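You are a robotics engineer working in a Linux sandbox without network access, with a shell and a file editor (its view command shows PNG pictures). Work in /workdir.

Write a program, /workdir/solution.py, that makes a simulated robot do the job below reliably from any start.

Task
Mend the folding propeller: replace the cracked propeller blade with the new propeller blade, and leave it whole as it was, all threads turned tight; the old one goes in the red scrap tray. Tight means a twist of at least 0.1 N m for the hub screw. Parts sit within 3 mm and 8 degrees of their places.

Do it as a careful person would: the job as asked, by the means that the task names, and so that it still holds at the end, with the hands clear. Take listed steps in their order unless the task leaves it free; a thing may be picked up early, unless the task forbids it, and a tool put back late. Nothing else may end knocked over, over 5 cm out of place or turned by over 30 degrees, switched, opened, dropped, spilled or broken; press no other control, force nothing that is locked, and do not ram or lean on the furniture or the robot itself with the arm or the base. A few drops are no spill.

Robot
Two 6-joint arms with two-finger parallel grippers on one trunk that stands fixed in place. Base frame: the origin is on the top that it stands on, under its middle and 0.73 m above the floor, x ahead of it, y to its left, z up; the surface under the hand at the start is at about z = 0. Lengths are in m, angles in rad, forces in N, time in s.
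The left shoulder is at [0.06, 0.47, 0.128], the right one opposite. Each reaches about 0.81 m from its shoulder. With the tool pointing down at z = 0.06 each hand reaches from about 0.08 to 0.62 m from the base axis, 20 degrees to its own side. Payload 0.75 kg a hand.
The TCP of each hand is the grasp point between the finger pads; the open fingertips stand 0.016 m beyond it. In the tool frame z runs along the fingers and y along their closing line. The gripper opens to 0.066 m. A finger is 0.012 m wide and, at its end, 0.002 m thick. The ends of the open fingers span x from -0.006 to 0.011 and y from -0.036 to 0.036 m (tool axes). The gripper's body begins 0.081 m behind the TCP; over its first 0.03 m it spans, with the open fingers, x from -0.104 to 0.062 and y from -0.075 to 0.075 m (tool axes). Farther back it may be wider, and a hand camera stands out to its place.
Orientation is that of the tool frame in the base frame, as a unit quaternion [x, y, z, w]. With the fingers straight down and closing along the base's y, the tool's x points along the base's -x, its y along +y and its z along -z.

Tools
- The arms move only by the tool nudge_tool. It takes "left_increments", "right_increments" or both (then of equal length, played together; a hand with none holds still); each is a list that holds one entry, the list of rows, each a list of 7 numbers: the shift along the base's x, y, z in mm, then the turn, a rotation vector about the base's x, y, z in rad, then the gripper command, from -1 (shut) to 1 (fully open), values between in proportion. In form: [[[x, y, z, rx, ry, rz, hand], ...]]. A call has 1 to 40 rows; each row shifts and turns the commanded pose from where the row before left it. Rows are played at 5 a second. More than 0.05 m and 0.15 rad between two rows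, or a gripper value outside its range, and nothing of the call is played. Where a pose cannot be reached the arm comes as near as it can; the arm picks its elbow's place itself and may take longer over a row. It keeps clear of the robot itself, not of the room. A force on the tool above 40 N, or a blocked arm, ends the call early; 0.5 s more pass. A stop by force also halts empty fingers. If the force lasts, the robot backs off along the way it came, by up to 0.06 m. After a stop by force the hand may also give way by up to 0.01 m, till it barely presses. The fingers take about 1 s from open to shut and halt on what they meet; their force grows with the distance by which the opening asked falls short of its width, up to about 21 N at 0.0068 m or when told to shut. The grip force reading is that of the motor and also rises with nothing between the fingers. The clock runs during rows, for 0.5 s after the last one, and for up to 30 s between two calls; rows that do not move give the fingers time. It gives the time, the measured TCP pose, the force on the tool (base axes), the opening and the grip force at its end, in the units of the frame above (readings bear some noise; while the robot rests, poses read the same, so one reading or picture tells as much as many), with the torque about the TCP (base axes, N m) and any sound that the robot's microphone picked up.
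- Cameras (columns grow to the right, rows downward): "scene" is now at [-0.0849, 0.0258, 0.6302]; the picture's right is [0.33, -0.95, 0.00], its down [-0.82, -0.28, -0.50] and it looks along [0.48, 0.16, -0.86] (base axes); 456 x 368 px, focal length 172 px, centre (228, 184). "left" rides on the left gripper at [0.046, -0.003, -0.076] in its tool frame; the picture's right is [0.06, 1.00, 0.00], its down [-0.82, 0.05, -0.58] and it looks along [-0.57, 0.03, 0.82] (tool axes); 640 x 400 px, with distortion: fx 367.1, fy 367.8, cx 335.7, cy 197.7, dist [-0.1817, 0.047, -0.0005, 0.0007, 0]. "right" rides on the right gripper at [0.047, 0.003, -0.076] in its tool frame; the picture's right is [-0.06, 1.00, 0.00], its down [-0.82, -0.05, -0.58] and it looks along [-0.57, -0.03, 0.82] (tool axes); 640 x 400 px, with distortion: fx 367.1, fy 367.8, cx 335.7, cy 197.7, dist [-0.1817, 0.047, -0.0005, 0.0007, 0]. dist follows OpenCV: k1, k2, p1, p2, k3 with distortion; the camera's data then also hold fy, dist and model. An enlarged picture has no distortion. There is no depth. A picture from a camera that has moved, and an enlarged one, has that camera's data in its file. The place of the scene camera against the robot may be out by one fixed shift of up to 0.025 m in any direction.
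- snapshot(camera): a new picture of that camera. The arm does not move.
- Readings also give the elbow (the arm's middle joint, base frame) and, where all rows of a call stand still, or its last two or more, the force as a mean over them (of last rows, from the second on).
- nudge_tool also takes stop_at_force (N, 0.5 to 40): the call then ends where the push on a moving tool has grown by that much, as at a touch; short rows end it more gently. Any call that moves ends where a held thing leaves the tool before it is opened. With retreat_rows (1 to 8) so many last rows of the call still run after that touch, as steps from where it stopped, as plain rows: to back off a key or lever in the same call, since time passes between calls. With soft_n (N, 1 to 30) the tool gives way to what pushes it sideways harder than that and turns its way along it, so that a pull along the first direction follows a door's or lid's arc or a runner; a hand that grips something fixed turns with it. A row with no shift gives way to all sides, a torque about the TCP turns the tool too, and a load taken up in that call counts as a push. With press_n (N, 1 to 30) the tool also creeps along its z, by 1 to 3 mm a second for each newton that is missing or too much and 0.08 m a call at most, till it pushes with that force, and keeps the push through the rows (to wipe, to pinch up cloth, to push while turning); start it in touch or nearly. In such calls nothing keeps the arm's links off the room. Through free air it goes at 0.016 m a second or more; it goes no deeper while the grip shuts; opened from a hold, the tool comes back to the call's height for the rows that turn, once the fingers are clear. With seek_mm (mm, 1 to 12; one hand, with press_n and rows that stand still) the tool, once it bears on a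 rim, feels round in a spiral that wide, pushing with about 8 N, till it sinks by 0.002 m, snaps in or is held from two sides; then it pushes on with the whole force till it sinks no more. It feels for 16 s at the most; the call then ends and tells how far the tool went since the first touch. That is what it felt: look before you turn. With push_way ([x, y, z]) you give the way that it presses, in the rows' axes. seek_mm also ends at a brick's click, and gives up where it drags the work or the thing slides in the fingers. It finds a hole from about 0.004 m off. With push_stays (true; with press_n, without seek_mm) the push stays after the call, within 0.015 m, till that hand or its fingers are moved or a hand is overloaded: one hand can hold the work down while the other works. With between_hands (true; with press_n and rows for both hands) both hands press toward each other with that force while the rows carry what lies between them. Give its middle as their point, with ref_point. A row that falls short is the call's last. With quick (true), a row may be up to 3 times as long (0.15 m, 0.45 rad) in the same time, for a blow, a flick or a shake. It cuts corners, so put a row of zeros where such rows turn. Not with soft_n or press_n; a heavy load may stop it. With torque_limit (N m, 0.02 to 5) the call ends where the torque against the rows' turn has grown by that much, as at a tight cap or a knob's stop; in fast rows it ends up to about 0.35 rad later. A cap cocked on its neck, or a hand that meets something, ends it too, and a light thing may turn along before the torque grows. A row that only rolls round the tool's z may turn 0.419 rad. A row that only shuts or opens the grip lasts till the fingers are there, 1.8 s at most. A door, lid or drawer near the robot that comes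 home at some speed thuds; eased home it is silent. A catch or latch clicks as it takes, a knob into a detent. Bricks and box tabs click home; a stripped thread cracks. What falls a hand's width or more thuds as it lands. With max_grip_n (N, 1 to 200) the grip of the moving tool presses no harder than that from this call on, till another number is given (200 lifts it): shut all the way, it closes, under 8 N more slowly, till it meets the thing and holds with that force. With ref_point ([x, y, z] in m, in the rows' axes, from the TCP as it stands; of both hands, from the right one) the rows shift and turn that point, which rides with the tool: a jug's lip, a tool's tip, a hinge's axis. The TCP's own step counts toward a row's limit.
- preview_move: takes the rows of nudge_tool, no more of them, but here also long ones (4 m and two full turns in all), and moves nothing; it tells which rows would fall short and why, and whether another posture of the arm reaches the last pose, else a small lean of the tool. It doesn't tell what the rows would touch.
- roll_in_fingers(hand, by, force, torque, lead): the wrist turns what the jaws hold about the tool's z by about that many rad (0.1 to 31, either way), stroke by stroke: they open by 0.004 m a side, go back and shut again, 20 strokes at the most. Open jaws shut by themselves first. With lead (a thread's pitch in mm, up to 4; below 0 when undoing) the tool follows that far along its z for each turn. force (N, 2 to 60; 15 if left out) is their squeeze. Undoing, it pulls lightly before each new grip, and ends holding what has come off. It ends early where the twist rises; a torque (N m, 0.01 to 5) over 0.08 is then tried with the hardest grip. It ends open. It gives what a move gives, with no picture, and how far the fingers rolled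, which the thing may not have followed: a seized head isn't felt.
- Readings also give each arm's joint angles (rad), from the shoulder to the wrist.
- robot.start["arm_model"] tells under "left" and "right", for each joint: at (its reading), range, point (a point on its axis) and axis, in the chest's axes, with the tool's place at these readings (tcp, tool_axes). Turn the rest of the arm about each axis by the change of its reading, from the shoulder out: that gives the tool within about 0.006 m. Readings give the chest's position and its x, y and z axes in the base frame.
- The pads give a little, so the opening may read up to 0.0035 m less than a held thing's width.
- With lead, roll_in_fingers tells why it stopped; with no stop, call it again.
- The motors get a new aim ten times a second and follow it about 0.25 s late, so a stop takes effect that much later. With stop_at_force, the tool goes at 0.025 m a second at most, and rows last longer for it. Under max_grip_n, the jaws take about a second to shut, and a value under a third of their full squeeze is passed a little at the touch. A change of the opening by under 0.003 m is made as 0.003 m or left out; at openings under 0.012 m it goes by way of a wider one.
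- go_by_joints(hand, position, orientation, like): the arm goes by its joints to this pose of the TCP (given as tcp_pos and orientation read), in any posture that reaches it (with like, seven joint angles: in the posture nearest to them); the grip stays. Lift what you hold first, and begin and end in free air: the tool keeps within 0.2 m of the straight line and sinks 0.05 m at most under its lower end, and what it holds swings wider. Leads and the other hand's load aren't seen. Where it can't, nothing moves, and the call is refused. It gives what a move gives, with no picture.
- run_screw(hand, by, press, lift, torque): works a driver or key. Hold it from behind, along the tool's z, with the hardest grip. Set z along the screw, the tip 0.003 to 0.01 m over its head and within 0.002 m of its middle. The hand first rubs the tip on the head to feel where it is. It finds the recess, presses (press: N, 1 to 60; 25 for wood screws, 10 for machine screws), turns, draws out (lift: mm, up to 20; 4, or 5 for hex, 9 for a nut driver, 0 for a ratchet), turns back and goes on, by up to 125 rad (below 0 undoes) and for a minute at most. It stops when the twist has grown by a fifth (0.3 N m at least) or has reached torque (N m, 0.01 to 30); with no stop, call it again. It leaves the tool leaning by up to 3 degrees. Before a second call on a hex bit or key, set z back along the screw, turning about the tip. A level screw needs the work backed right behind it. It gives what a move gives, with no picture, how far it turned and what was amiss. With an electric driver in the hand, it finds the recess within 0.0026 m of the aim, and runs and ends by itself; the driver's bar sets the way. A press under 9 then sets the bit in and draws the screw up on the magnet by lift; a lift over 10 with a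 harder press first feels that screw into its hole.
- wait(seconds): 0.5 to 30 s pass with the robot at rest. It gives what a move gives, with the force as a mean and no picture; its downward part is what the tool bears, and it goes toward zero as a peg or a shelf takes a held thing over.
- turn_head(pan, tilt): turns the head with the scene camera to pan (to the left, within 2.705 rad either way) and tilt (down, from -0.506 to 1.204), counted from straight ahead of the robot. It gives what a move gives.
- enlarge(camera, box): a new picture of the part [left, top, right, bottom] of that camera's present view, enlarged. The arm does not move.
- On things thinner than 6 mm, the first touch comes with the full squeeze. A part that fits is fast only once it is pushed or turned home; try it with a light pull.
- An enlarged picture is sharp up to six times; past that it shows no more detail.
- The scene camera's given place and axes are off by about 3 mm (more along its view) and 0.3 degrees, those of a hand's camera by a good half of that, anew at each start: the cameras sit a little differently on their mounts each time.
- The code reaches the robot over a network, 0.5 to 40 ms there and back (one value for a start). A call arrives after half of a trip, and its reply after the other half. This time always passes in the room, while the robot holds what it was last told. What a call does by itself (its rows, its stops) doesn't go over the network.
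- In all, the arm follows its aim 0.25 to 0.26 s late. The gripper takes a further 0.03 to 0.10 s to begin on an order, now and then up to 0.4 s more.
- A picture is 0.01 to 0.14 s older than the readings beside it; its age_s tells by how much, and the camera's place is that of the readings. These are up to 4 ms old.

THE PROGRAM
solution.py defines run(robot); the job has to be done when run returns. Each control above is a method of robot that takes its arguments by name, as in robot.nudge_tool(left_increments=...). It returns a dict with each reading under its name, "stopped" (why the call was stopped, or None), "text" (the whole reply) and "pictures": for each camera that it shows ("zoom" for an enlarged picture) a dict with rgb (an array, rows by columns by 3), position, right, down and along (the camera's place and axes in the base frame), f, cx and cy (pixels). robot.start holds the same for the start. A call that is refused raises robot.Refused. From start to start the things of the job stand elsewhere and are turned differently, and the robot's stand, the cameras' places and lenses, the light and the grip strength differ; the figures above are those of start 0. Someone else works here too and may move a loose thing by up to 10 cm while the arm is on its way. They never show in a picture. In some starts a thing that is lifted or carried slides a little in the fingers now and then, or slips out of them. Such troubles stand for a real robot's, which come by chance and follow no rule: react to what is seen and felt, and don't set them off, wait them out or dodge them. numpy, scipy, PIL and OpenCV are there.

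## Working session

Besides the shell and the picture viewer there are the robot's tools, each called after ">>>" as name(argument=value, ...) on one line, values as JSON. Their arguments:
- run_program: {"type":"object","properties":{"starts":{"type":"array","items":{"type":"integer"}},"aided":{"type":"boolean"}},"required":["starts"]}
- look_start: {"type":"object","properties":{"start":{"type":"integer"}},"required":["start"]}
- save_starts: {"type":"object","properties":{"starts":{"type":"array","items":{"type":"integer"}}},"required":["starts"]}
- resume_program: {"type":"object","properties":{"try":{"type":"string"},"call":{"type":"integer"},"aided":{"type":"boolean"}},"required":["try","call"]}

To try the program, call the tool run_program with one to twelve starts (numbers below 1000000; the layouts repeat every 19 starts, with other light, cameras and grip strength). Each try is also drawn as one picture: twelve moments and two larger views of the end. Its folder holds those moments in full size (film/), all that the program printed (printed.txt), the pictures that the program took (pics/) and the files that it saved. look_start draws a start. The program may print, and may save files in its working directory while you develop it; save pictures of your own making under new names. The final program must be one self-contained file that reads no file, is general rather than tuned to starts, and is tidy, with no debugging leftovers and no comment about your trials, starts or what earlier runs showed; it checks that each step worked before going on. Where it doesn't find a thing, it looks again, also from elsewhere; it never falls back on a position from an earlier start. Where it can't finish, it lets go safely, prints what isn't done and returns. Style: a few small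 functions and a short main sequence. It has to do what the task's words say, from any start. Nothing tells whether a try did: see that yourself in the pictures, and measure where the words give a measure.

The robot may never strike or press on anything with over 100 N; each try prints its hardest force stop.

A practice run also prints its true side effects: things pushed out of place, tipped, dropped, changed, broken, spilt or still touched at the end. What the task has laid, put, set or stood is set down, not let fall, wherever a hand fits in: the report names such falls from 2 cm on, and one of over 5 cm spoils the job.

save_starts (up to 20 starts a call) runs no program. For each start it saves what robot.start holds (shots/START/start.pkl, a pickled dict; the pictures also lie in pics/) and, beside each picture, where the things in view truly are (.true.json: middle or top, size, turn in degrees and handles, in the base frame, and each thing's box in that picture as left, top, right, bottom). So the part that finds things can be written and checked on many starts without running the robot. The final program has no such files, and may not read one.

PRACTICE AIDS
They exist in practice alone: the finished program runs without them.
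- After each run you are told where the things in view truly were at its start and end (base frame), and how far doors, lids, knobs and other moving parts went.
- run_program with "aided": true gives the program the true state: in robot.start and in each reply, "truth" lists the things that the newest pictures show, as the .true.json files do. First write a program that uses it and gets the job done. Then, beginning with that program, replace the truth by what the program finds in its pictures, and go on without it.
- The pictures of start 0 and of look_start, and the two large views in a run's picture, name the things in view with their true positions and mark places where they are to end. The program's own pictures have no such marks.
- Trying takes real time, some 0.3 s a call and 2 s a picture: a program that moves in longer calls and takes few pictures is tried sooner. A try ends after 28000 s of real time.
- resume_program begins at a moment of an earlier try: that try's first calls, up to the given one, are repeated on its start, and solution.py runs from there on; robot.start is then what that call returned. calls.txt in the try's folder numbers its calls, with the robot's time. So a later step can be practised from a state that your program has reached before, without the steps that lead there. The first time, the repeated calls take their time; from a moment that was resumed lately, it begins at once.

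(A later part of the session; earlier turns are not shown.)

>>> run_program(starts=[124,125,126,127,128,129,130,131,132,133,134,135])

```text
start 124: the program ran to its end; ended at 1362 s after 1048 calls; force stops 0; side effects: none; picture: runs/109_start124/film.png
truly, at the start (base frame, m): propeller blade middle [0.305, -0.004, 0.067], turned 90.0 degrees; propeller blade middle [0.228, 0.184, 0.005], turned 71.0 degrees; hub plate middle [0.305, -0.1, 0.08], turned -90.0 degrees; spinner cap middle [0.305, -0.1, 0.094], turned -90.0 degrees; cracked propeller blade middle [0.305, -0.196, 0.067], turned -90.0 degrees; scrap top [0.42, 0.12, 0.004], turned -90.0 degrees; red scrap tray middle [0.42, 0.12, 0.011], turned -90.0 degrees; screw block middle [0.4, -0.156, 0.004], turned -108.0 degrees; cross screwdriver middle [0.143, -0.237, 0.015], turned 109.0 degrees; propeller leaflet middle [0.583, -0.066, 0.133], turned -89.0 degrees; camera lens middle [0.41, 0.355, 0.015], turned -90.0 degrees; lens cap middle [0.225, 0.355, 0.006], turned -90.0 degrees; gimbal yoke middle [0.57, -0.43, 0.033], turned -92.0 degrees; large silver thumb nut middle [0.225, 0.43, 0.007], turned -90.0 degrees; survey camera middle [0.41, 0.465, 0.022], turned -90.0 degrees
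truly, at the end (base frame, m): propeller blade middle [0.305, -0.004, 0.067], turned 90.0 degrees; propeller blade middle [0.304, -0.196, 0.067], turned -91.0 degrees; hub plate middle [0.305, -0.099, 0.08], turned -87.0 degrees; hub screw middle [0.305, -0.082, 0.073], turned 32.0 degrees; hub screw middle [0.305, -0.118, 0.073], turned -59.0 degrees; spinner cap middle [0.431, -0.382, 0.018], turned -90.0 degrees; cracked propeller blade middle [0.421, 0.121, 0.009], turned -90.0 degrees; scrap top [0.42, 0.12, 0.004], turned -90.0 degrees; lens cap middle [0.225, 0.355, 0.006], turned -90.0 degrees; camera lens middle [0.41, 0.355, 0.015], turned -90.0 degrees; large silver thumb nut middle [0.225, 0.43, 0.007], turned -90.0 degrees; survey camera middle [0.41, 0.465, 0.022], turned -90.0 degrees; cross screwdriver middle [0.143, -0.237, 0.015], turned 109.0 degrees; pan motor middle [0.225, 0.505, 0.01], turned -90.0 degrees; screw block middle [0.4, -0.156, 0.004], turned -108.0 degrees; red scrap tray middle [0.42, 0.12, 0.011], turned -90.0 degrees
Trying again: the cracked blade is not where it was
Stopped, as a hub screw is not in its hole. Not done: turn the screws tight; push the spinner cap on

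start 125: the program ran to its end; ended at 1432 s after 1086 calls; force stops 0; side effects: none; picture: runs/109_start125/film.png
truly, at the start (base frame, m): propeller blade middle [0.355, 0.046, 0.067], turned 90.0 degrees; propeller blade middle [0.185, 0.105, 0.005], turned 28.0 degrees; hub plate middle [0.355, -0.05, 0.08], turned -90.0 degrees; spinner cap middle [0.355, -0.05, 0.094], turned -90.0 degrees; cracked propeller blade middle [0.355, -0.146, 0.067], turned -90.0 degrees; scrap top [0.47, 0.17, 0.004], turned -90.0 degrees; cross screwdriver middle [0.24, -0.141, 0.015], turned 92.0 degrees; red scrap tray middle [0.47, 0.17, 0.011], turned -90.0 degrees; screw block middle [0.461, -0.139, 0.004], turned -57.0 degrees; propeller leaflet middle [0.64, 0.068, 0.133], turned -89.0 degrees; lens cap middle [0.275, 0.405, 0.006], turned -90.0 degrees; camera lens middle [0.46, 0.405, 0.015], turned -90.0 degrees; large silver thumb nut middle [0.275, 0.48, 0.007], turned -90.0 degrees
truly, at the end (base frame, m): propeller blade middle [0.355, 0.046, 0.067], turned 90.0 degrees; propeller blade middle [0.354, -0.146, 0.067], turned -90.0 degrees; hub plate middle [0.355, -0.049, 0.08], turned -88.0 degrees; spinner cap middle [0.355, -0.05, 0.094], turned -90.0 degrees; cracked propeller blade middle [0.47, 0.171, 0.009], turned -90.0 degrees; scrap top [0.47, 0.17, 0.004], turned -90.0 degrees; lens cap middle [0.275, 0.405, 0.006], turned -90.0 degrees; large silver thumb nut middle [0.275, 0.48, 0.007], turned -90.0 degrees; camera lens middle [0.46, 0.405, 0.015], turned -90.0 degrees; cross screwdriver middle [0.24, -0.141, 0.015], turned 92.0 degrees; pan motor middle [0.275, 0.555, 0.01], turned -90.0 degrees; survey camera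 middle [0.46, 0.515, 0.022], turned -90.0 degrees; red scrap tray middle [0.47, 0.17, 0.011], turned -90.0 degrees; screw block middle [0.461, -0.139, 0.004], turned -57.0 degrees; gimbal yoke middle [0.62, -0.38, 0.033], turned -92.0 degrees; gimbal mounting plate middle [0.36, 0.68, 0.024], turned -90.0 degrees

start 126: the program ran to its end; ended at 1471 s after 1130 calls; force stops 0; side effects: none; picture: runs/109_start126/film.png
truly, at the start (base frame, m): propeller blade middle [0.305, 0.046, 0.067], turned 90.0 degrees; propeller blade middle [0.156, 0.084, 0.005], turned -91.0 degrees; hub plate middle [0.305, -0.05, 0.08], turned -90.0 degrees; spinner cap middle [0.305, -0.05, 0.094], turned -90.0 degrees; cracked propeller blade middle [0.305, -0.146, 0.067], turned -90.0 degrees; scrap top [0.42, 0.17, 0.004], turned -90.0 degrees; red scrap tray middle [0.42, 0.17, 0.011], turned -90.0 degrees; screw block middle [0.429, -0.169, 0.004], turned -122.0 degrees; cross screwdriver middle [0.127, -0.152, 0.015], turned 92.0 degrees; propeller leaflet middle [0.59, -0.051, 0.133], turned -91.0 degrees; camera lens middle [0.41, 0.405, 0.015], turned -90.0 degrees; lens cap middle [0.225, 0.405, 0.006], turned -90.0 degrees; gimbal yoke middle [0.57, -0.38, 0.033], turned -92.0 degrees
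truly, at the end (base frame, m): propeller blade middle [0.305, 0.046, 0.067], turned 90.0 degrees; propeller blade middle [0.303, -0.146, 0.067], turned -91.0 degrees; hub plate middle [0.305, -0.05, 0.08], turned -88.0 degrees; spinner cap middle [0.305, -0.05, 0.094], turned -90.0 degrees; cracked propeller blade middle [0.422, 0.167, 0.009], turned -90.0 degrees; scrap top [0.42, 0.17, 0.004], turned -90.0 degrees; lens cap middle [0.225, 0.405, 0.006], turned -90.0 degrees; camera lens middle [0.41, 0.405, 0.015], turned -90.0 degrees; large silver thumb nut middle [0.225, 0.48, 0.007], turned -90.0 degrees; survey camera middle [0.41, 0.515, 0.022], turned -90.0 degrees; red scrap tray middle [0.42, 0.17, 0.011], turned -90.0 degrees; screw block middle [0.429, -0.169, 0.004], turned -122.0 degrees; pan motor middle [0.225, 0.555, 0.01], turned -90.0 degrees; cross screwdriver middle [0.127, -0.152, 0.015], turned 92.0 degrees; gimbal yoke middle [0.57, -0.38, 0.033], turned -92.0 degrees; gimbal mounting plate middle [0.31, 0.68, 0.024], turned -90.0 degrees

start 127: the program ran to its end; ended at 1372 s after 1054 calls; force stops 0; side effects: none; picture: runs/109_start127/film.png
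truly, at the start (base frame, m): propeller blade middle [0.355, -0.004, 0.067], turned 90.0 degrees; propeller blade middle [0.309, 0.201, 0.005], turned -4.0 degrees; hub plate middle [0.355, -0.1, 0.08], turned -90.0 degrees; spinner cap middle [0.355, -0.1, 0.094], turned -90.0 degrees; cracked propeller blade middle [0.355, -0.196, 0.067], turned -90.0 degrees; scrap top [0.47, 0.12, 0.004], turned -90.0 degrees; cross screwdriver middle [0.23, -0.281, 0.015], turned 114.0 degrees; red scrap tray middle [0.47, 0.12, 0.011], turned -90.0 degrees; screw block middle [0.485, -0.187, 0.004], turned -80.0 degrees; propeller leaflet middle [0.639, -0.095, 0.133], turned -91.0 degrees; lens cap middle [0.275, 0.355, 0.006], turned -90.0 degrees; camera lens middle [0.46, 0.355, 0.015], turned -90.0 degrees; large silver thumb nut middle [0.275, 0.43, 0.007], turned -90.0 degrees
truly, at the end (base frame, m): propeller blade middle [0.355, -0.004, 0.067], turned 90.0 degrees; propeller blade middle [0.355, -0.196, 0.067], turned -90.0 degrees; hub plate middle [0.355, -0.099, 0.08], turned -92.0 degrees; spinner cap middle [0.355, -0.1, 0.094], turned -89.0 degrees; cracked propeller blade middle [0.469, 0.128, 0.009], turned -90.0 degrees; scrap top [0.47, 0.12, 0.004], turned -90.0 degrees; lens cap middle [0.275, 0.355, 0.006], turned -90.0 degrees; cross screwdriver middle [0.23, -0.281, 0.015], turned 114.0 degrees; large silver thumb nut middle [0.275, 0.43, 0.007], turned -90.0 degrees; camera lens middle [0.46, 0.355, 0.015], turned -90.0 degrees; pan motor middle [0.275, 0.505, 0.01], turned -90.0 degrees; survey camera middle [0.46, 0.465, 0.022], turned -90.0 degrees; screw block middle [0.485, -0.187, 0.004], turned -80.0 degrees; red scrap tray middle [0.47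, 0.12, 0.011], turned -90.0 degrees; gimbal mounting plate middle [0.36, 0.63, 0.024], turned -90.0 degrees; gimbal yoke middle [0.62, -0.43, 0.033], turned -92.0 degrees

start 128: the program ran to its end; ended at 1359 s after 1051 calls; force stops 0; side effects: none; picture: runs/109_start128/film.png
truly, at the start (base frame, m): propeller blade middle [0.355, -0.004, 0.067], turned 90.0 degrees; propeller blade middle [0.179, 0.053, 0.005], turned 30.0 degrees; hub plate middle [0.355, -0.1, 0.08], turned -90.0 degrees; spinner cap middle [0.355, -0.1, 0.094], turned -90.0 degrees; cracked propeller blade middle [0.355, -0.196, 0.067], turned -90.0 degrees; scrap top [0.47, 0.12, 0.004], turned -90.0 degrees; cross screwdriver middle [0.126, -0.173, 0.015], turned 122.0 degrees; red scrap tray middle [0.47, 0.12, 0.011], turned -90.0 degrees; screw block middle [0.507, -0.134, 0.004], turned -90.0 degrees; lens cap middle [0.275, 0.355, 0.006], turned -90.0 degrees; propeller leaflet middle [0.637, -0.055, 0.133], turned -90.0 degrees; camera lens middle [0.46, 0.355, 0.015], turned -90.0 degrees; large silver thumb nut middle [0.275, 0.43, 0.007], turned -90.0 degrees
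truly, at the end (base frame, m): propeller blade middle [0.355, -0.004, 0.067], turned 90.0 degrees; propeller blade middle [0.354, -0.196, 0.067], turned -91.0 degrees; hub plate middle [0.355, -0.099, 0.08], turned -88.0 degrees; spinner cap middle [0.355, -0.1, 0.094], turned -90.0 degrees; cracked propeller blade middle [0.47, 0.122, 0.009], turned -90.0 degrees; scrap top [0.47, 0.12, 0.004], turned -90.0 degrees; lens cap middle [0.275, 0.355, 0.006], turned -90.0 degrees; large silver thumb nut middle [0.275, 0.43, 0.007], turned -90.0 degrees; camera lens middle [0.46, 0.355, 0.015], turned -90.0 degrees; pan motor middle [0.275, 0.505, 0.01], turned -90.0 degrees; survey camera middle [0.46, 0.465, 0.022], turned -90.0 degrees; cross screwdriver middle [0.126, -0.173, 0.015], turned 122.0 degrees; red scrap tray middle [0.47, 0.12, 0.011], turned -90.0 degrees; screw block middle [0.507, -0.134, 0.004], turned -90.0 degrees; gimbal mounting plate middle [0.36, 0.63, 0.024], turned -90.0 degrees; gimbal yoke middle [0.62, -0.43, 0.033], turned -92.0 degrees

start 129: the program ran to its end; ended at 1448 s after 1126 calls; force stops 0; side effects: none; picture: runs/109_start129/film.png
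truly, at the start (base frame, m): propeller blade middle [0.305, -0.004, 0.067], turned 90.0 degrees; propeller blade middle [0.129, 0.074, 0.005], turned -79.0 degrees; hub plate middle [0.305, -0.1, 0.08], turned -90.0 degrees; spinner cap middle [0.305, -0.1, 0.094], turned -90.0 degrees; cracked propeller blade middle [0.305, -0.196, 0.067], turned -90.0 degrees; scrap top [0.42, 0.12, 0.004], turned -90.0 degrees; red scrap tray middle [0.42, 0.12, 0.011], turned -90.0 degrees; screw block middle [0.419, -0.136, 0.004], turned -107.0 degrees; cross screwdriver middle [0.123, -0.203, 0.015], turned 111.0 degrees; propeller leaflet middle [0.578, -0.121, 0.133], turned -90.0 degrees; camera lens middle [0.41, 0.355, 0.015], turned -90.0 degrees; lens cap middle [0.225, 0.355, 0.006], turned -90.0 degrees; large silver thumb nut middle [0.225, 0.43, 0.007], turned -90.0 degrees; survey camera middle [0.41, 0.465, 0.022], turned -90.0 degrees; gimbal yoke middle [0.57, -0.43, 0.033], turned -92.0 degrees
truly, at the end (base frame, m): propeller blade middle [0.305, -0.004, 0.067], turned 90.0 degrees; propeller blade middle [0.304, -0.196, 0.067], turned -91.0 degrees; hub plate middle [0.305, -0.099, 0.08], turned -87.0 degrees; spinner cap middle [0.305, -0.1, 0.094], turned -90.0 degrees; cracked propeller blade middle [0.419, 0.122, 0.009], turned -90.0 degrees; scrap top [0.42, 0.12, 0.004], turned -90.0 degrees; lens cap middle [0.225, 0.355, 0.006], turned -90.0 degrees; camera lens middle [0.41, 0.355, 0.015], turned -90.0 degrees; large silver thumb nut middle [0.225, 0.43, 0.007], turned -90.0 degrees; survey camera middle [0.41, 0.465, 0.022], turned -90.0 degrees; pan motor middle [0.225, 0.505, 0.01], turned -90.0 degrees; cross screwdriver middle [0.123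, -0.203, 0.015], turned 111.0 degrees; screw block middle [0.419, -0.136, 0.004], turned -107.0 degrees; red scrap tray middle [0.42, 0.12, 0.011], turned -90.0 degrees; gimbal yoke middle [0.57, -0.43, 0.033], turned -92.0 degrees; gimbal mounting plate middle [0.31, 0.63, 0.024], turned -90.0 degrees

start 130: the program ran to its end; ended at 1410 s after 1104 calls; force stops 0; side effects: none; picture: runs/109_start130/film.png
truly, at the start (base frame, m): propeller blade middle [0.355, 0.046, 0.067], turned 90.0 degrees; propeller blade middle [0.175, 0.003, 0.005], turned -171.0 degrees; hub plate middle [0.355, -0.05, 0.08], turned -90.0 degrees; spinner cap middle [0.355, -0.05, 0.094], turned -90.0 degrees; cracked propeller blade middle [0.355, -0.146, 0.067], turned -90.0 degrees; scrap top [0.424, 0.05, 0.004], turned -90.0 degrees; red scrap tray middle [0.424, 0.05, 0.011], turned -90.0 degrees; screw block middle [0.433, -0.214, 0.004], turned -109.0 degrees; cross screwdriver middle [0.229, -0.258, 0.015], turned 85.0 degrees; propeller leaflet middle [0.626, 0.082, 0.133], turned -86.0 degrees; lens cap middle [0.275, 0.405, 0.006], turned -90.0 degrees; camera lens middle [0.46, 0.405, 0.015], turned -90.0 degrees
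truly, at the end (base frame, m): propeller blade middle [0.354, 0.046, 0.067], turned 90.0 degrees; propeller blade middle [0.353, -0.146, 0.067], turned -91.0 degrees; hub plate middle [0.355, -0.05, 0.08], turned -88.0 degrees; spinner cap middle [0.355, -0.05, 0.094], turned -89.0 degrees; cracked propeller blade middle [0.424, 0.048, 0.009], turned -91.0 degrees; scrap top [0.424, 0.05, 0.004], turned -91.0 degrees; cross screwdriver middle [0.229, -0.258, 0.015], turned 85.0 degrees; lens cap middle [0.275, 0.405, 0.006], turned -90.0 degrees; large silver thumb nut middle [0.275, 0.48, 0.007], turned -90.0 degrees; camera lens middle [0.46, 0.405, 0.015], turned -90.0 degrees; screw block middle [0.433, -0.214, 0.004], turned -109.0 degrees; pan motor middle [0.275, 0.555, 0.01], turned -90.0 degrees; survey camera middle [0.46, 0.515, 0.022], turned -90.0 degrees; red scrap tray middle [0.424, 0.05, 0.011], turned -91.0 degrees; gimbal yoke middle [0.62, -0.38, 0.033], turned -92.0 degrees; gimbal mounting plate middle [0.36, 0.68, 0.024], turned -90.0 degrees

start 131: the program ran to its end; ended at 1434 s after 1097 calls; force stops 0; side effects: none; picture: runs/109_start131/film.png
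truly, at the start (base frame, m): propeller blade middle [0.305, -0.004, 0.067], turned 90.0 degrees; propeller blade middle [0.061, 0.107, 0.005], turned 178.0 degrees; hub plate middle [0.305, -0.1, 0.08], turned -90.0 degrees; spinner cap middle [0.305, -0.1, 0.094], turned -90.0 degrees; cracked propeller blade middle [0.305, -0.196, 0.067], turned -90.0 degrees; scrap top [0.42, 0.12, 0.004], turned -90.0 degrees; red scrap tray middle [0.42, 0.12, 0.011], turned -90.0 degrees; screw block middle [0.408, -0.122, 0.004], turned -104.0 degrees; cross screwdriver middle [0.142, -0.204, 0.015], turned 66.0 degrees; propeller leaflet middle [0.58, -0.067, 0.133], turned -90.0 degrees; camera lens middle [0.41, 0.355, 0.015], turned -90.0 degrees; lens cap middle [0.225, 0.355, 0.006], turned -90.0 degrees; gimbal yoke middle [0.57, -0.43, 0.033], turned -92.0 degrees
truly, at the end (base frame, m): propeller blade middle [0.305, -0.004, 0.067], turned 90.0 degrees; propeller blade middle [0.304, -0.195, 0.067], turned -91.0 degrees; hub plate middle [0.306, -0.1, 0.08], turned -88.0 degrees; spinner cap middle [0.305, -0.1, 0.094], turned -90.0 degrees; cracked propeller blade middle [0.418, 0.121, 0.009], turned -90.0 degrees; scrap top [0.42, 0.12, 0.004], turned -90.0 degrees; lens cap middle [0.225, 0.355, 0.006], turned -90.0 degrees; camera lens middle [0.41, 0.355, 0.015], turned -90.0 degrees; large silver thumb nut middle [0.225, 0.43, 0.007], turned -90.0 degrees; survey camera middle [0.41, 0.465, 0.022], turned -90.0 degrees; pan motor middle [0.225, 0.505, 0.01], turned -90.0 degrees; cross screwdriver middle [0.142, -0.204, 0.015], turned 66.0 degrees; screw block middle [0.408, -0.122, 0.004], turned -104.0 degrees; red scrap tray middle [0.42, 0.12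, 0.011], turned -90.0 degrees; gimbal yoke middle [0.57, -0.43, 0.033], turned -92.0 degrees; gimbal mounting plate middle [0.31, 0.63, 0.024], turned -90.0 degrees

start 132: the program ran to its end; ended at 1429 s after 1091 calls; force stops 0; side effects: none; picture: runs/109_start132/film.png
truly, at the start (base frame, m): propeller blade middle [0.305, -0.004, 0.067], turned 90.0 degrees; propeller blade middle [0.186, 0.161, 0.005], turned 144.0 degrees; hub plate middle [0.305, -0.1, 0.08], turned -90.0 degrees; spinner cap middle [0.305, -0.1, 0.094], turned -90.0 degrees; cracked propeller blade middle [0.305, -0.196, 0.067], turned -90.0 degrees; scrap top [0.42, 0.12, 0.004], turned -90.0 degrees; screw block middle [0.406, -0.13, 0.004], turned -117.0 degrees; red scrap tray middle [0.42, 0.12, 0.011], turned -90.0 degrees; cross screwdriver middle [0.11, -0.225, 0.015], turned 91.0 degrees; propeller leaflet middle [0.594, -0.055, 0.133], turned -90.0 degrees; lens cap middle [0.225, 0.355, 0.006], turned -90.0 degrees; camera lens middle [0.41, 0.355, 0.015], turned -90.0 degrees; gimbal yoke middle [0.57, -0.43, 0.033], turned -92.0 degrees
truly, at the end (base frame, m): propeller blade middle [0.305, -0.004, 0.067], turned 90.0 degrees; propeller blade middle [0.304, -0.196, 0.067], turned -90.0 degrees; hub plate middle [0.305, -0.099, 0.08], turned -87.0 degrees; spinner cap middle [0.305, -0.1, 0.094], turned -90.0 degrees; cracked propeller blade middle [0.419, 0.122, 0.009], turned -90.0 degrees; scrap top [0.42, 0.12, 0.004], turned -90.0 degrees; lens cap middle [0.225, 0.355, 0.006], turned -90.0 degrees; camera lens middle [0.41, 0.355, 0.015], turned -90.0 degrees; large silver thumb nut middle [0.225, 0.43, 0.007], turned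 -90.0 degrees; survey camera middle [0.41, 0.465, 0.022], turned -90.0 degrees; pan motor middle [0.225, 0.505, 0.01], turned -90.0 degrees; cross screwdriver middle [0.11, -0.225, 0.015], turned 91.0 degrees; screw block middle [0.406, -0.13, 0.004], turned -117.0 degrees; red scrap tray middle [0.42, 0.12, 0.011], turned -90.0 degrees; gimbal yoke middle [0.57, -0.43, 0.033], turned -92.0 degrees; gimbal mounting plate middle [0.31, 0.63, 0.024], turned -90.0 degrees

start 133: the program ran to its end; ended at 1502 s after 1163 calls; force stops 0; side effects: none; picture: runs/109_start133/film.png
truly, at the start (base frame, m): propeller blade middle [0.305, 0.096, 0.067], turned 90.0 degrees; propeller blade middle [0.125, 0.093, 0.005], turned -66.0 degrees; hub plate middle [0.305, 0.0, 0.08], turned -90.0 degrees; spinner cap middle [0.305, 0.0, 0.094], turned -90.0 degrees; cracked propeller blade middle [0.305, -0.096, 0.067], turned -90.0 degrees; scrap top [0.42, 0.22, 0.004], turned -90.0 degrees; red scrap tray middle [0.42, 0.22, 0.011], turned -90.0 degrees; screw block middle [0.43, 0.017, 0.004], turned -120.0 degrees; cross screwdriver middle [0.115, -0.178, 0.015], turned 106.0 degrees; propeller leaflet middle [0.589, 0.02, 0.133], turned -89.0 degrees; lens cap middle [0.225, 0.455, 0.006], turned -90.0 degrees; gimbal yoke middle [0.57, -0.33, 0.033], turned -92.0 degrees; camera lens middle [0.41, 0.455, 0.015], turned -90.0 degrees; large silver thumb nut middle [0.225, 0.53, 0.007], turned -90.0 degrees
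truly, at the end (base frame, m): propeller blade middle [0.305, 0.096, 0.067], turned 90.0 degrees; propeller blade middle [0.305, -0.095, 0.067], turned -90.0 degrees; hub plate middle [0.305, 0.0, 0.08], turned -92.0 degrees; hub screw middle [0.305, 0.018, 0.073], turned 20.0 degrees; hub screw middle [0.305, -0.018, 0.073], turned 37.0 degrees; spinner cap middle [0.433, -0.344, 0.018], turned -89.0 degrees; cracked propeller blade middle [0.419, 0.222, 0.009], turned -90.0 degrees; scrap top [0.42, 0.22, 0.004], turned -90.0 degrees; lens cap middle [0.225, 0.455, 0.006], turned -90.0 degrees; camera lens middle [0.41, 0.455, 0.015], turned -90.0 degrees; red scrap tray middle [0.42, 0.22, 0.011], turned -90.0 degrees; large silver thumb nut middle [0.225, 0.53, 0.007], turned -90.0 degrees; cross screwdriver middle [0.115, -0.178, 0.015], turned 106.0 degrees; survey camera middle [0.41, 0.565, 0.022], turned -90.0 degrees; gimbal yoke middle [0.57, -0.33, 0.033], turned -92.0 degrees; pan motor middle [0.225, 0.605, 0.01], turned -90.0 degrees
Stopped, as a hub screw is not in its hole. Not done: turn the screws tight; push the spinner cap on

start 134: the program ran to its end; ended at 1422 s after 1094 calls; force stops 0; side effects: none; picture: runs/109_start134/film.png
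truly, at the start (base frame, m): propeller blade middle [0.355, 0.046, 0.067], turned 90.0 degrees; propeller blade middle [0.194, 0.057, 0.005], turned -133.0 degrees; hub plate middle [0.355, -0.05, 0.08], turned -90.0 degrees; spinner cap middle [0.355, -0.05, 0.094], turned -90.0 degrees; cracked propeller blade middle [0.355, -0.146, 0.067], turned -90.0 degrees; scrap top [0.47, 0.17, 0.004], turned -90.0 degrees; red scrap tray middle [0.47, 0.17, 0.011], turned -90.0 degrees; screw block middle [0.423, -0.137, 0.004], turned -96.0 degrees; cross screwdriver middle [0.173, -0.236, 0.015], turned 78.0 degrees; lens cap middle [0.275, 0.405, 0.006], turned -90.0 degrees; camera lens middle [0.46, 0.405, 0.015], turned -90.0 degrees; propeller leaflet middle [0.639, -0.084, 0.133], turned -91.0 degrees; large silver thumb nut middle [0.275, 0.48, 0.007], turned -90.0 degrees
truly, at the end (base frame, m): propeller blade middle [0.355, 0.046, 0.067], turned 90.0 degrees; propeller blade middle [0.354, -0.146, 0.067], turned -91.0 degrees; hub plate middle [0.355, -0.05, 0.08], turned -88.0 degrees; spinner cap middle [0.355, -0.05, 0.094], turned -90.0 degrees; cracked propeller blade middle [0.472, 0.176, 0.009], turned -91.0 degrees; scrap top [0.47, 0.17, 0.004], turned -90.0 degrees; lens cap middle [0.275, 0.405, 0.006], turned -90.0 degrees; large silver thumb nut middle [0.275, 0.48, 0.007], turned -90.0 degrees; camera lens middle [0.46, 0.405, 0.015], turned -90.0 degrees; cross screwdriver middle [0.173, -0.236, 0.015], turned 78.0 degrees; pan motor middle [0.275, 0.555, 0.01], turned -90.0 degrees; survey camera middle [0.46, 0.515, 0.022], turned -90.0 degrees; screw block middle [0.423, -0.136, 0.004], turned -95.0 degrees; red scrap tray middle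 [0.47, 0.17, 0.011], turned -90.0 degrees; gimbal yoke middle [0.62, -0.38, 0.033], turned -92.0 degrees; gimbal mounting plate middle [0.36, 0.68, 0.024], turned -90.0 degrees

start 135: the program ran to its end; ended at 1437 s after 1124 calls; force stops 0; side effects: none; picture: runs/109_start135/film.png
truly, at the start (base frame, m): propeller blade middle [0.355, 0.046, 0.067], turned 90.0 degrees; propeller blade middle [0.185, 0.082, 0.005], turned 171.0 degrees; hub plate middle [0.355, -0.05, 0.08], turned -90.0 degrees; spinner cap middle [0.355, -0.05, 0.094], turned -90.0 degrees; cracked propeller blade middle [0.355, -0.146, 0.067], turned -90.0 degrees; scrap top [0.47, 0.17, 0.004], turned -90.0 degrees; red scrap tray middle [0.47, 0.17, 0.011], turned -90.0 degrees; screw block middle [0.455, -0.158, 0.004], turned -113.0 degrees; cross screwdriver middle [0.377, -0.308, 0.015], turned 45.0 degrees; lens cap middle [0.275, 0.405, 0.006], turned -90.0 degrees; propeller leaflet middle [0.626, -0.074, 0.133], turned -90.0 degrees; camera lens middle [0.46, 0.405, 0.015], turned -90.0 degrees
truly, at the end (base frame, m): propeller blade middle [0.355, 0.046, 0.067], turned 90.0 degrees; propeller blade middle [0.354, -0.146, 0.067], turned -91.0 degrees; hub plate middle [0.356, -0.05, 0.08], turned -88.0 degrees; spinner cap middle [0.355, -0.05, 0.094], turned -89.0 degrees; cracked propeller blade middle [0.472, 0.167, 0.009], turned -90.0 degrees; scrap top [0.47, 0.17, 0.004], turned -90.0 degrees; cross screwdriver middle [0.377, -0.308, 0.015], turned 45.0 degrees; lens cap middle [0.275, 0.405, 0.006], turned -90.0 degrees; large silver thumb nut middle [0.275, 0.48, 0.007], turned -90.0 degrees; camera lens middle [0.46,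 0.405, 0.015], turned -90.0 degrees; red scrap tray middle [0.47, 0.17, 0.011], turned -90.0 degrees; pan motor middle [0.275, 0.555, 0.01], turned -90.0 degrees; survey camera middle [0.46, 0.515, 0.022], turned -90.0 degrees; screw block middle [0.455, -0.158, 0.004], turned -113.0 degrees; gimbal yoke middle [0.62, -0.38, 0.033], turned -92.0 degrees; gimbal mounting plate middle [0.36, 0.68, 0.024], turned -90.0 degrees
```

```bash
cd /workdir; for s in 124 133; do echo == $s; W=135 ./lg 109 $s '^  s .* 1 out|!!' | tail -16 | cut -c1-135; ls runs/109_start$s/d*.pkl | tail -2; ls runs/109_start$s/pics | tail -4; done; for s in $(seq 124 135); do echo -n "$s: "; grep -E '^  s ' runs/109_start$s/log.txt | grep -oE 'L0\.[0-9]+' | cut -c2- | sort | head -6 | tr '\n' ' '; echo; done
```

```text
== 124
 s 18 1 out 1.16 h -0.8 sh 0.94 P0 [ 0.1 -0.6 0. ] y0.4 w0.17 L0.67 F-1
 s 18 1 out 1.01 h -1.1 sh 0.96 P0 [ 0.6 -0.4 0.2] y0.5 w0.23 L0.61 F0
 s 18 1 out 0.80 h -1.4 sh 1.08 P0 [-0.2 -0.2 -0.3] y0.4 w0.13 L0.64 F-2
 s 18 1 out 0.65 h -1.4 sh 0.97 P0 [-0.4 -0.7 -0.3] y0.5 w0.17 L0.64 F-3
 s 18 1 out 0.51 h -1.5 sh 1.00 P0 [-0.1 -0.3 0.1] y0.5 w0.17 L0.64 F-2
 s 18 1 out 0.36 h -1.7 sh 0.95 P0 [-0.8 -0.7 -0.1] y0.5 w0.19 L0.65 F-1
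 s 18 1 out 0.22 h -1.7 sh 0.98 P3 [-1.1 -1.8 -1.6] [-0.5 -2.8 -2.2] gap 9.8 9.8 y0.5 w0.20 L0.56 F2
 s 18 1 out 0.06 h -1.8 sh 1.07 P3 [-0.1 -0.5 -1.2] [ 1.2 -2. -0.3] gap 9.3 9.3 y0.5 w0.11 L0.62 F-3
 s 18 1 out -0.09 h -1.8 sh 0.99 P3 [-0.7 -0.5 -0.6] [-0.1 -1.3 -1.2] gap 9.1 9.1 y0.5 w0.13 L0.57 F1
 s 18 1 out -0.25 h -2.0 sh 1.07 P3 [-0.4 -0.1 -0.3] [ 0.3 -1.5 -0.3] gap 9.1 9.1 y0.7 w0.18 L0.58 F-1
 s 18 1 out -0.39 h -2.0 sh 0.96 P3 [ 0.8 0. -0.8] [ 0.5 -1.4 -1.4] gap 9.3 9.3 y0.5 w0.16 L0.48 F1
 s 18 1 out -0.53 h -2.0 sh 0.93 P3 [-0.9 -0.7 -1. ] [ 0.2 -1.7 -1. ] gap 9.6 9.6 y0.6 w0.14 L0.46 F-0
 s 18 1 out -0.73 h -2.0 sh 1.33 P3 [ 1. 0.7 -0.8] [ 1. -0.6 -0.3] gap 9.1 9.1 y0.6 w0.13 L0.49 F-0
 s 18 1 out -0.80 h -1.8 sh 0.43 P3 [ 0.4 -0.1 -1.1] [ 0. -0.2 -0.1] gap 9.1 9.4 y0.6 w0.08 L0.37 F-0
 s 18 1 out -0.81 h -1.7 sh 0.08 P3 [-0.4 -0.2 -0.9] [-0. -0.6 -0.9] gap 9.0 9.1 y0.5 w0.07 L0.40 F0
 s 18 1 out -0.77 h 0.3 sh -0.24 P5 [ 0.4 0.7 -2.7] [-0.2 -0.8 -2.7] gap 9.6 9.6 y1.3 w0.04 L0.38 F-1
runs/109_start124/d163.pkl
runs/109_start124/d169.pkl
995_zoom.json
995_zoom.png
998_zoom.json
998_zoom.png
== 133
 !! right t1326.3 stopped in row 3 (right hand): the held thing left the tool; the commanded pose is now the measured one 
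 s 18 1 out 0.41 h 2.2 sh 0.62 P0 [0.7 0.7 1.2] y0.6 w0.20 L0.65 F1
 s 18 1 out 0.26 h 2.1 sh 1.11 P3 [0.6 1. 0.4] [ 0.2 -1.1 0. ] gap 9.7 9.7 y0.6 w0.12 L0.68 F-2
 s 18 1 out 0.14 h 1.9 sh 0.91 P3 [-0.5 -0.4 0.9] [ 0.5 -1.6 0.1] gap 9.6 9.6 y0.5 w0.12 L0.66 F-0
 s 18 1 out -0.02 h 1.9 sh 1.16 P3 [0.1 0.3 0.4] [ 1.2 -0.7 0.4] gap 9.7 9.7 y0.4 w0.17 L0.64 F-3
 s 18 1 out -0.17 h -1.4 sh 1.11 P3 [-0. 1.2 0.4] [0.6 0.5 0.4] gap 9.8 9.8 y0.3 w0.15 L0.68 F-3
 s 18 1 out -0.31 h -1.7 sh 1.01 P3 [ 0.5 0.6 -0.6] [-0.4 0.9 -1. ] gap 9.7 9.7 y0.4 w0.16 L0.59 F-4
 s 18 1 out -0.44 h -2.0 sh 1.00 P3 [ 0.2 -0.4 0.3] [-0.2 -1.2 -0.8] gap 9.8 9.8 y0.1 w0.17 L0.65 F-4
 s 18 1 out -0.58 h -2.0 sh 1.00 P3 [ 0.1 0.5 -0.5] [-0.5 -0.6 -0.5] gap 9.7 9.7 y0.2 w0.15 L0.56 F2
 s 18 1 out -0.76 h -2.0 sh 1.34 P3 [ 0.6 0.6 -1.4] [-0.1 -0.6 -1.4] gap 9.7 9.7 y0.4 w0.14 L0.49 F-4
 s 18 1 out -0.85 h -2.0 sh 0.62 P3 [ 0.3 1. -1.4] [-0.1 0.3 -0.9] gap 9.7 9.7 y0.3 w0.09 L0.46 F-2
 s 18 1 out -0.87 h -2.0 sh 0.14 P3 [ 0.8 0. -1.5] [-0.2 -0.5 -0.9] gap 9.5 9.7 y0.4 w0.03 L0.47 F-2
 s 18 1 out -0.94 h -2.0 sh 0.55 P5 [ 0.5 -1.1 -1.7] [ 0.2 -1.6 -0.9] gap 9.5 9.8 y0.4 w0.14 L0.52 F3
 s 18 1 out -1.09 h 0.4 sh 1.12 P3 [ 0.1 -0.6 -1.8] [ 0.8 -1.2 -1.8] gap 9.8 9.8 y1.3 w0.02 L0.36 F-0
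 s 18 1 out -1.20 h -2.0 sh 0.74 P3 [-0.4 -0.9 -2.3] [ 0.5 -1.5 -2.6] gap 9.8 9.8 y0.4 w0.10 L0.40 F3
 s 18 1 out -1.21 h -2.0 sh 0.09 P3 [ 0.8 -0. -2.3] [-0.2 -1.3 -2.4] gap 9.7 9.7 y0.4 w0.09 L0.39 F-1
runs/109_start133/d181.pkl
runs/109_start133/d187.pkl
992_zoom.json
992_zoom.png
996_zoom.json
996_zoom.png
124: 0.37 0.38 0.40 0.46 0.48 0.49 
125: 0.55 0.58 0.58 0.59 0.61 0.61 
126: 0.58 0.58 0.61 0.61 0.62 0.62 
127: 0.53 0.54 0.55 0.55 0.55 0.57 
128: 0.58 0.58 0.59 0.59 0.59 0.60 
129: 0.60 0.61 0.61 0.61 0.61 0.62 
130: 0.42 0.44 0.44 0.46 0.46 0.47 
131: 0.60 0.60 0.61 0.61 0.61 0.62 
132: 0.54 0.60 0.60 0.61 0.61 0.61 
133: 0.36 0.39 0.40 0.46 0.47 0.49 
134: 0.59 0.59 0.61 0.62 0.62 0.62 
135: 0.61 0.61 0.61 0.62 0.62 0.62 
```

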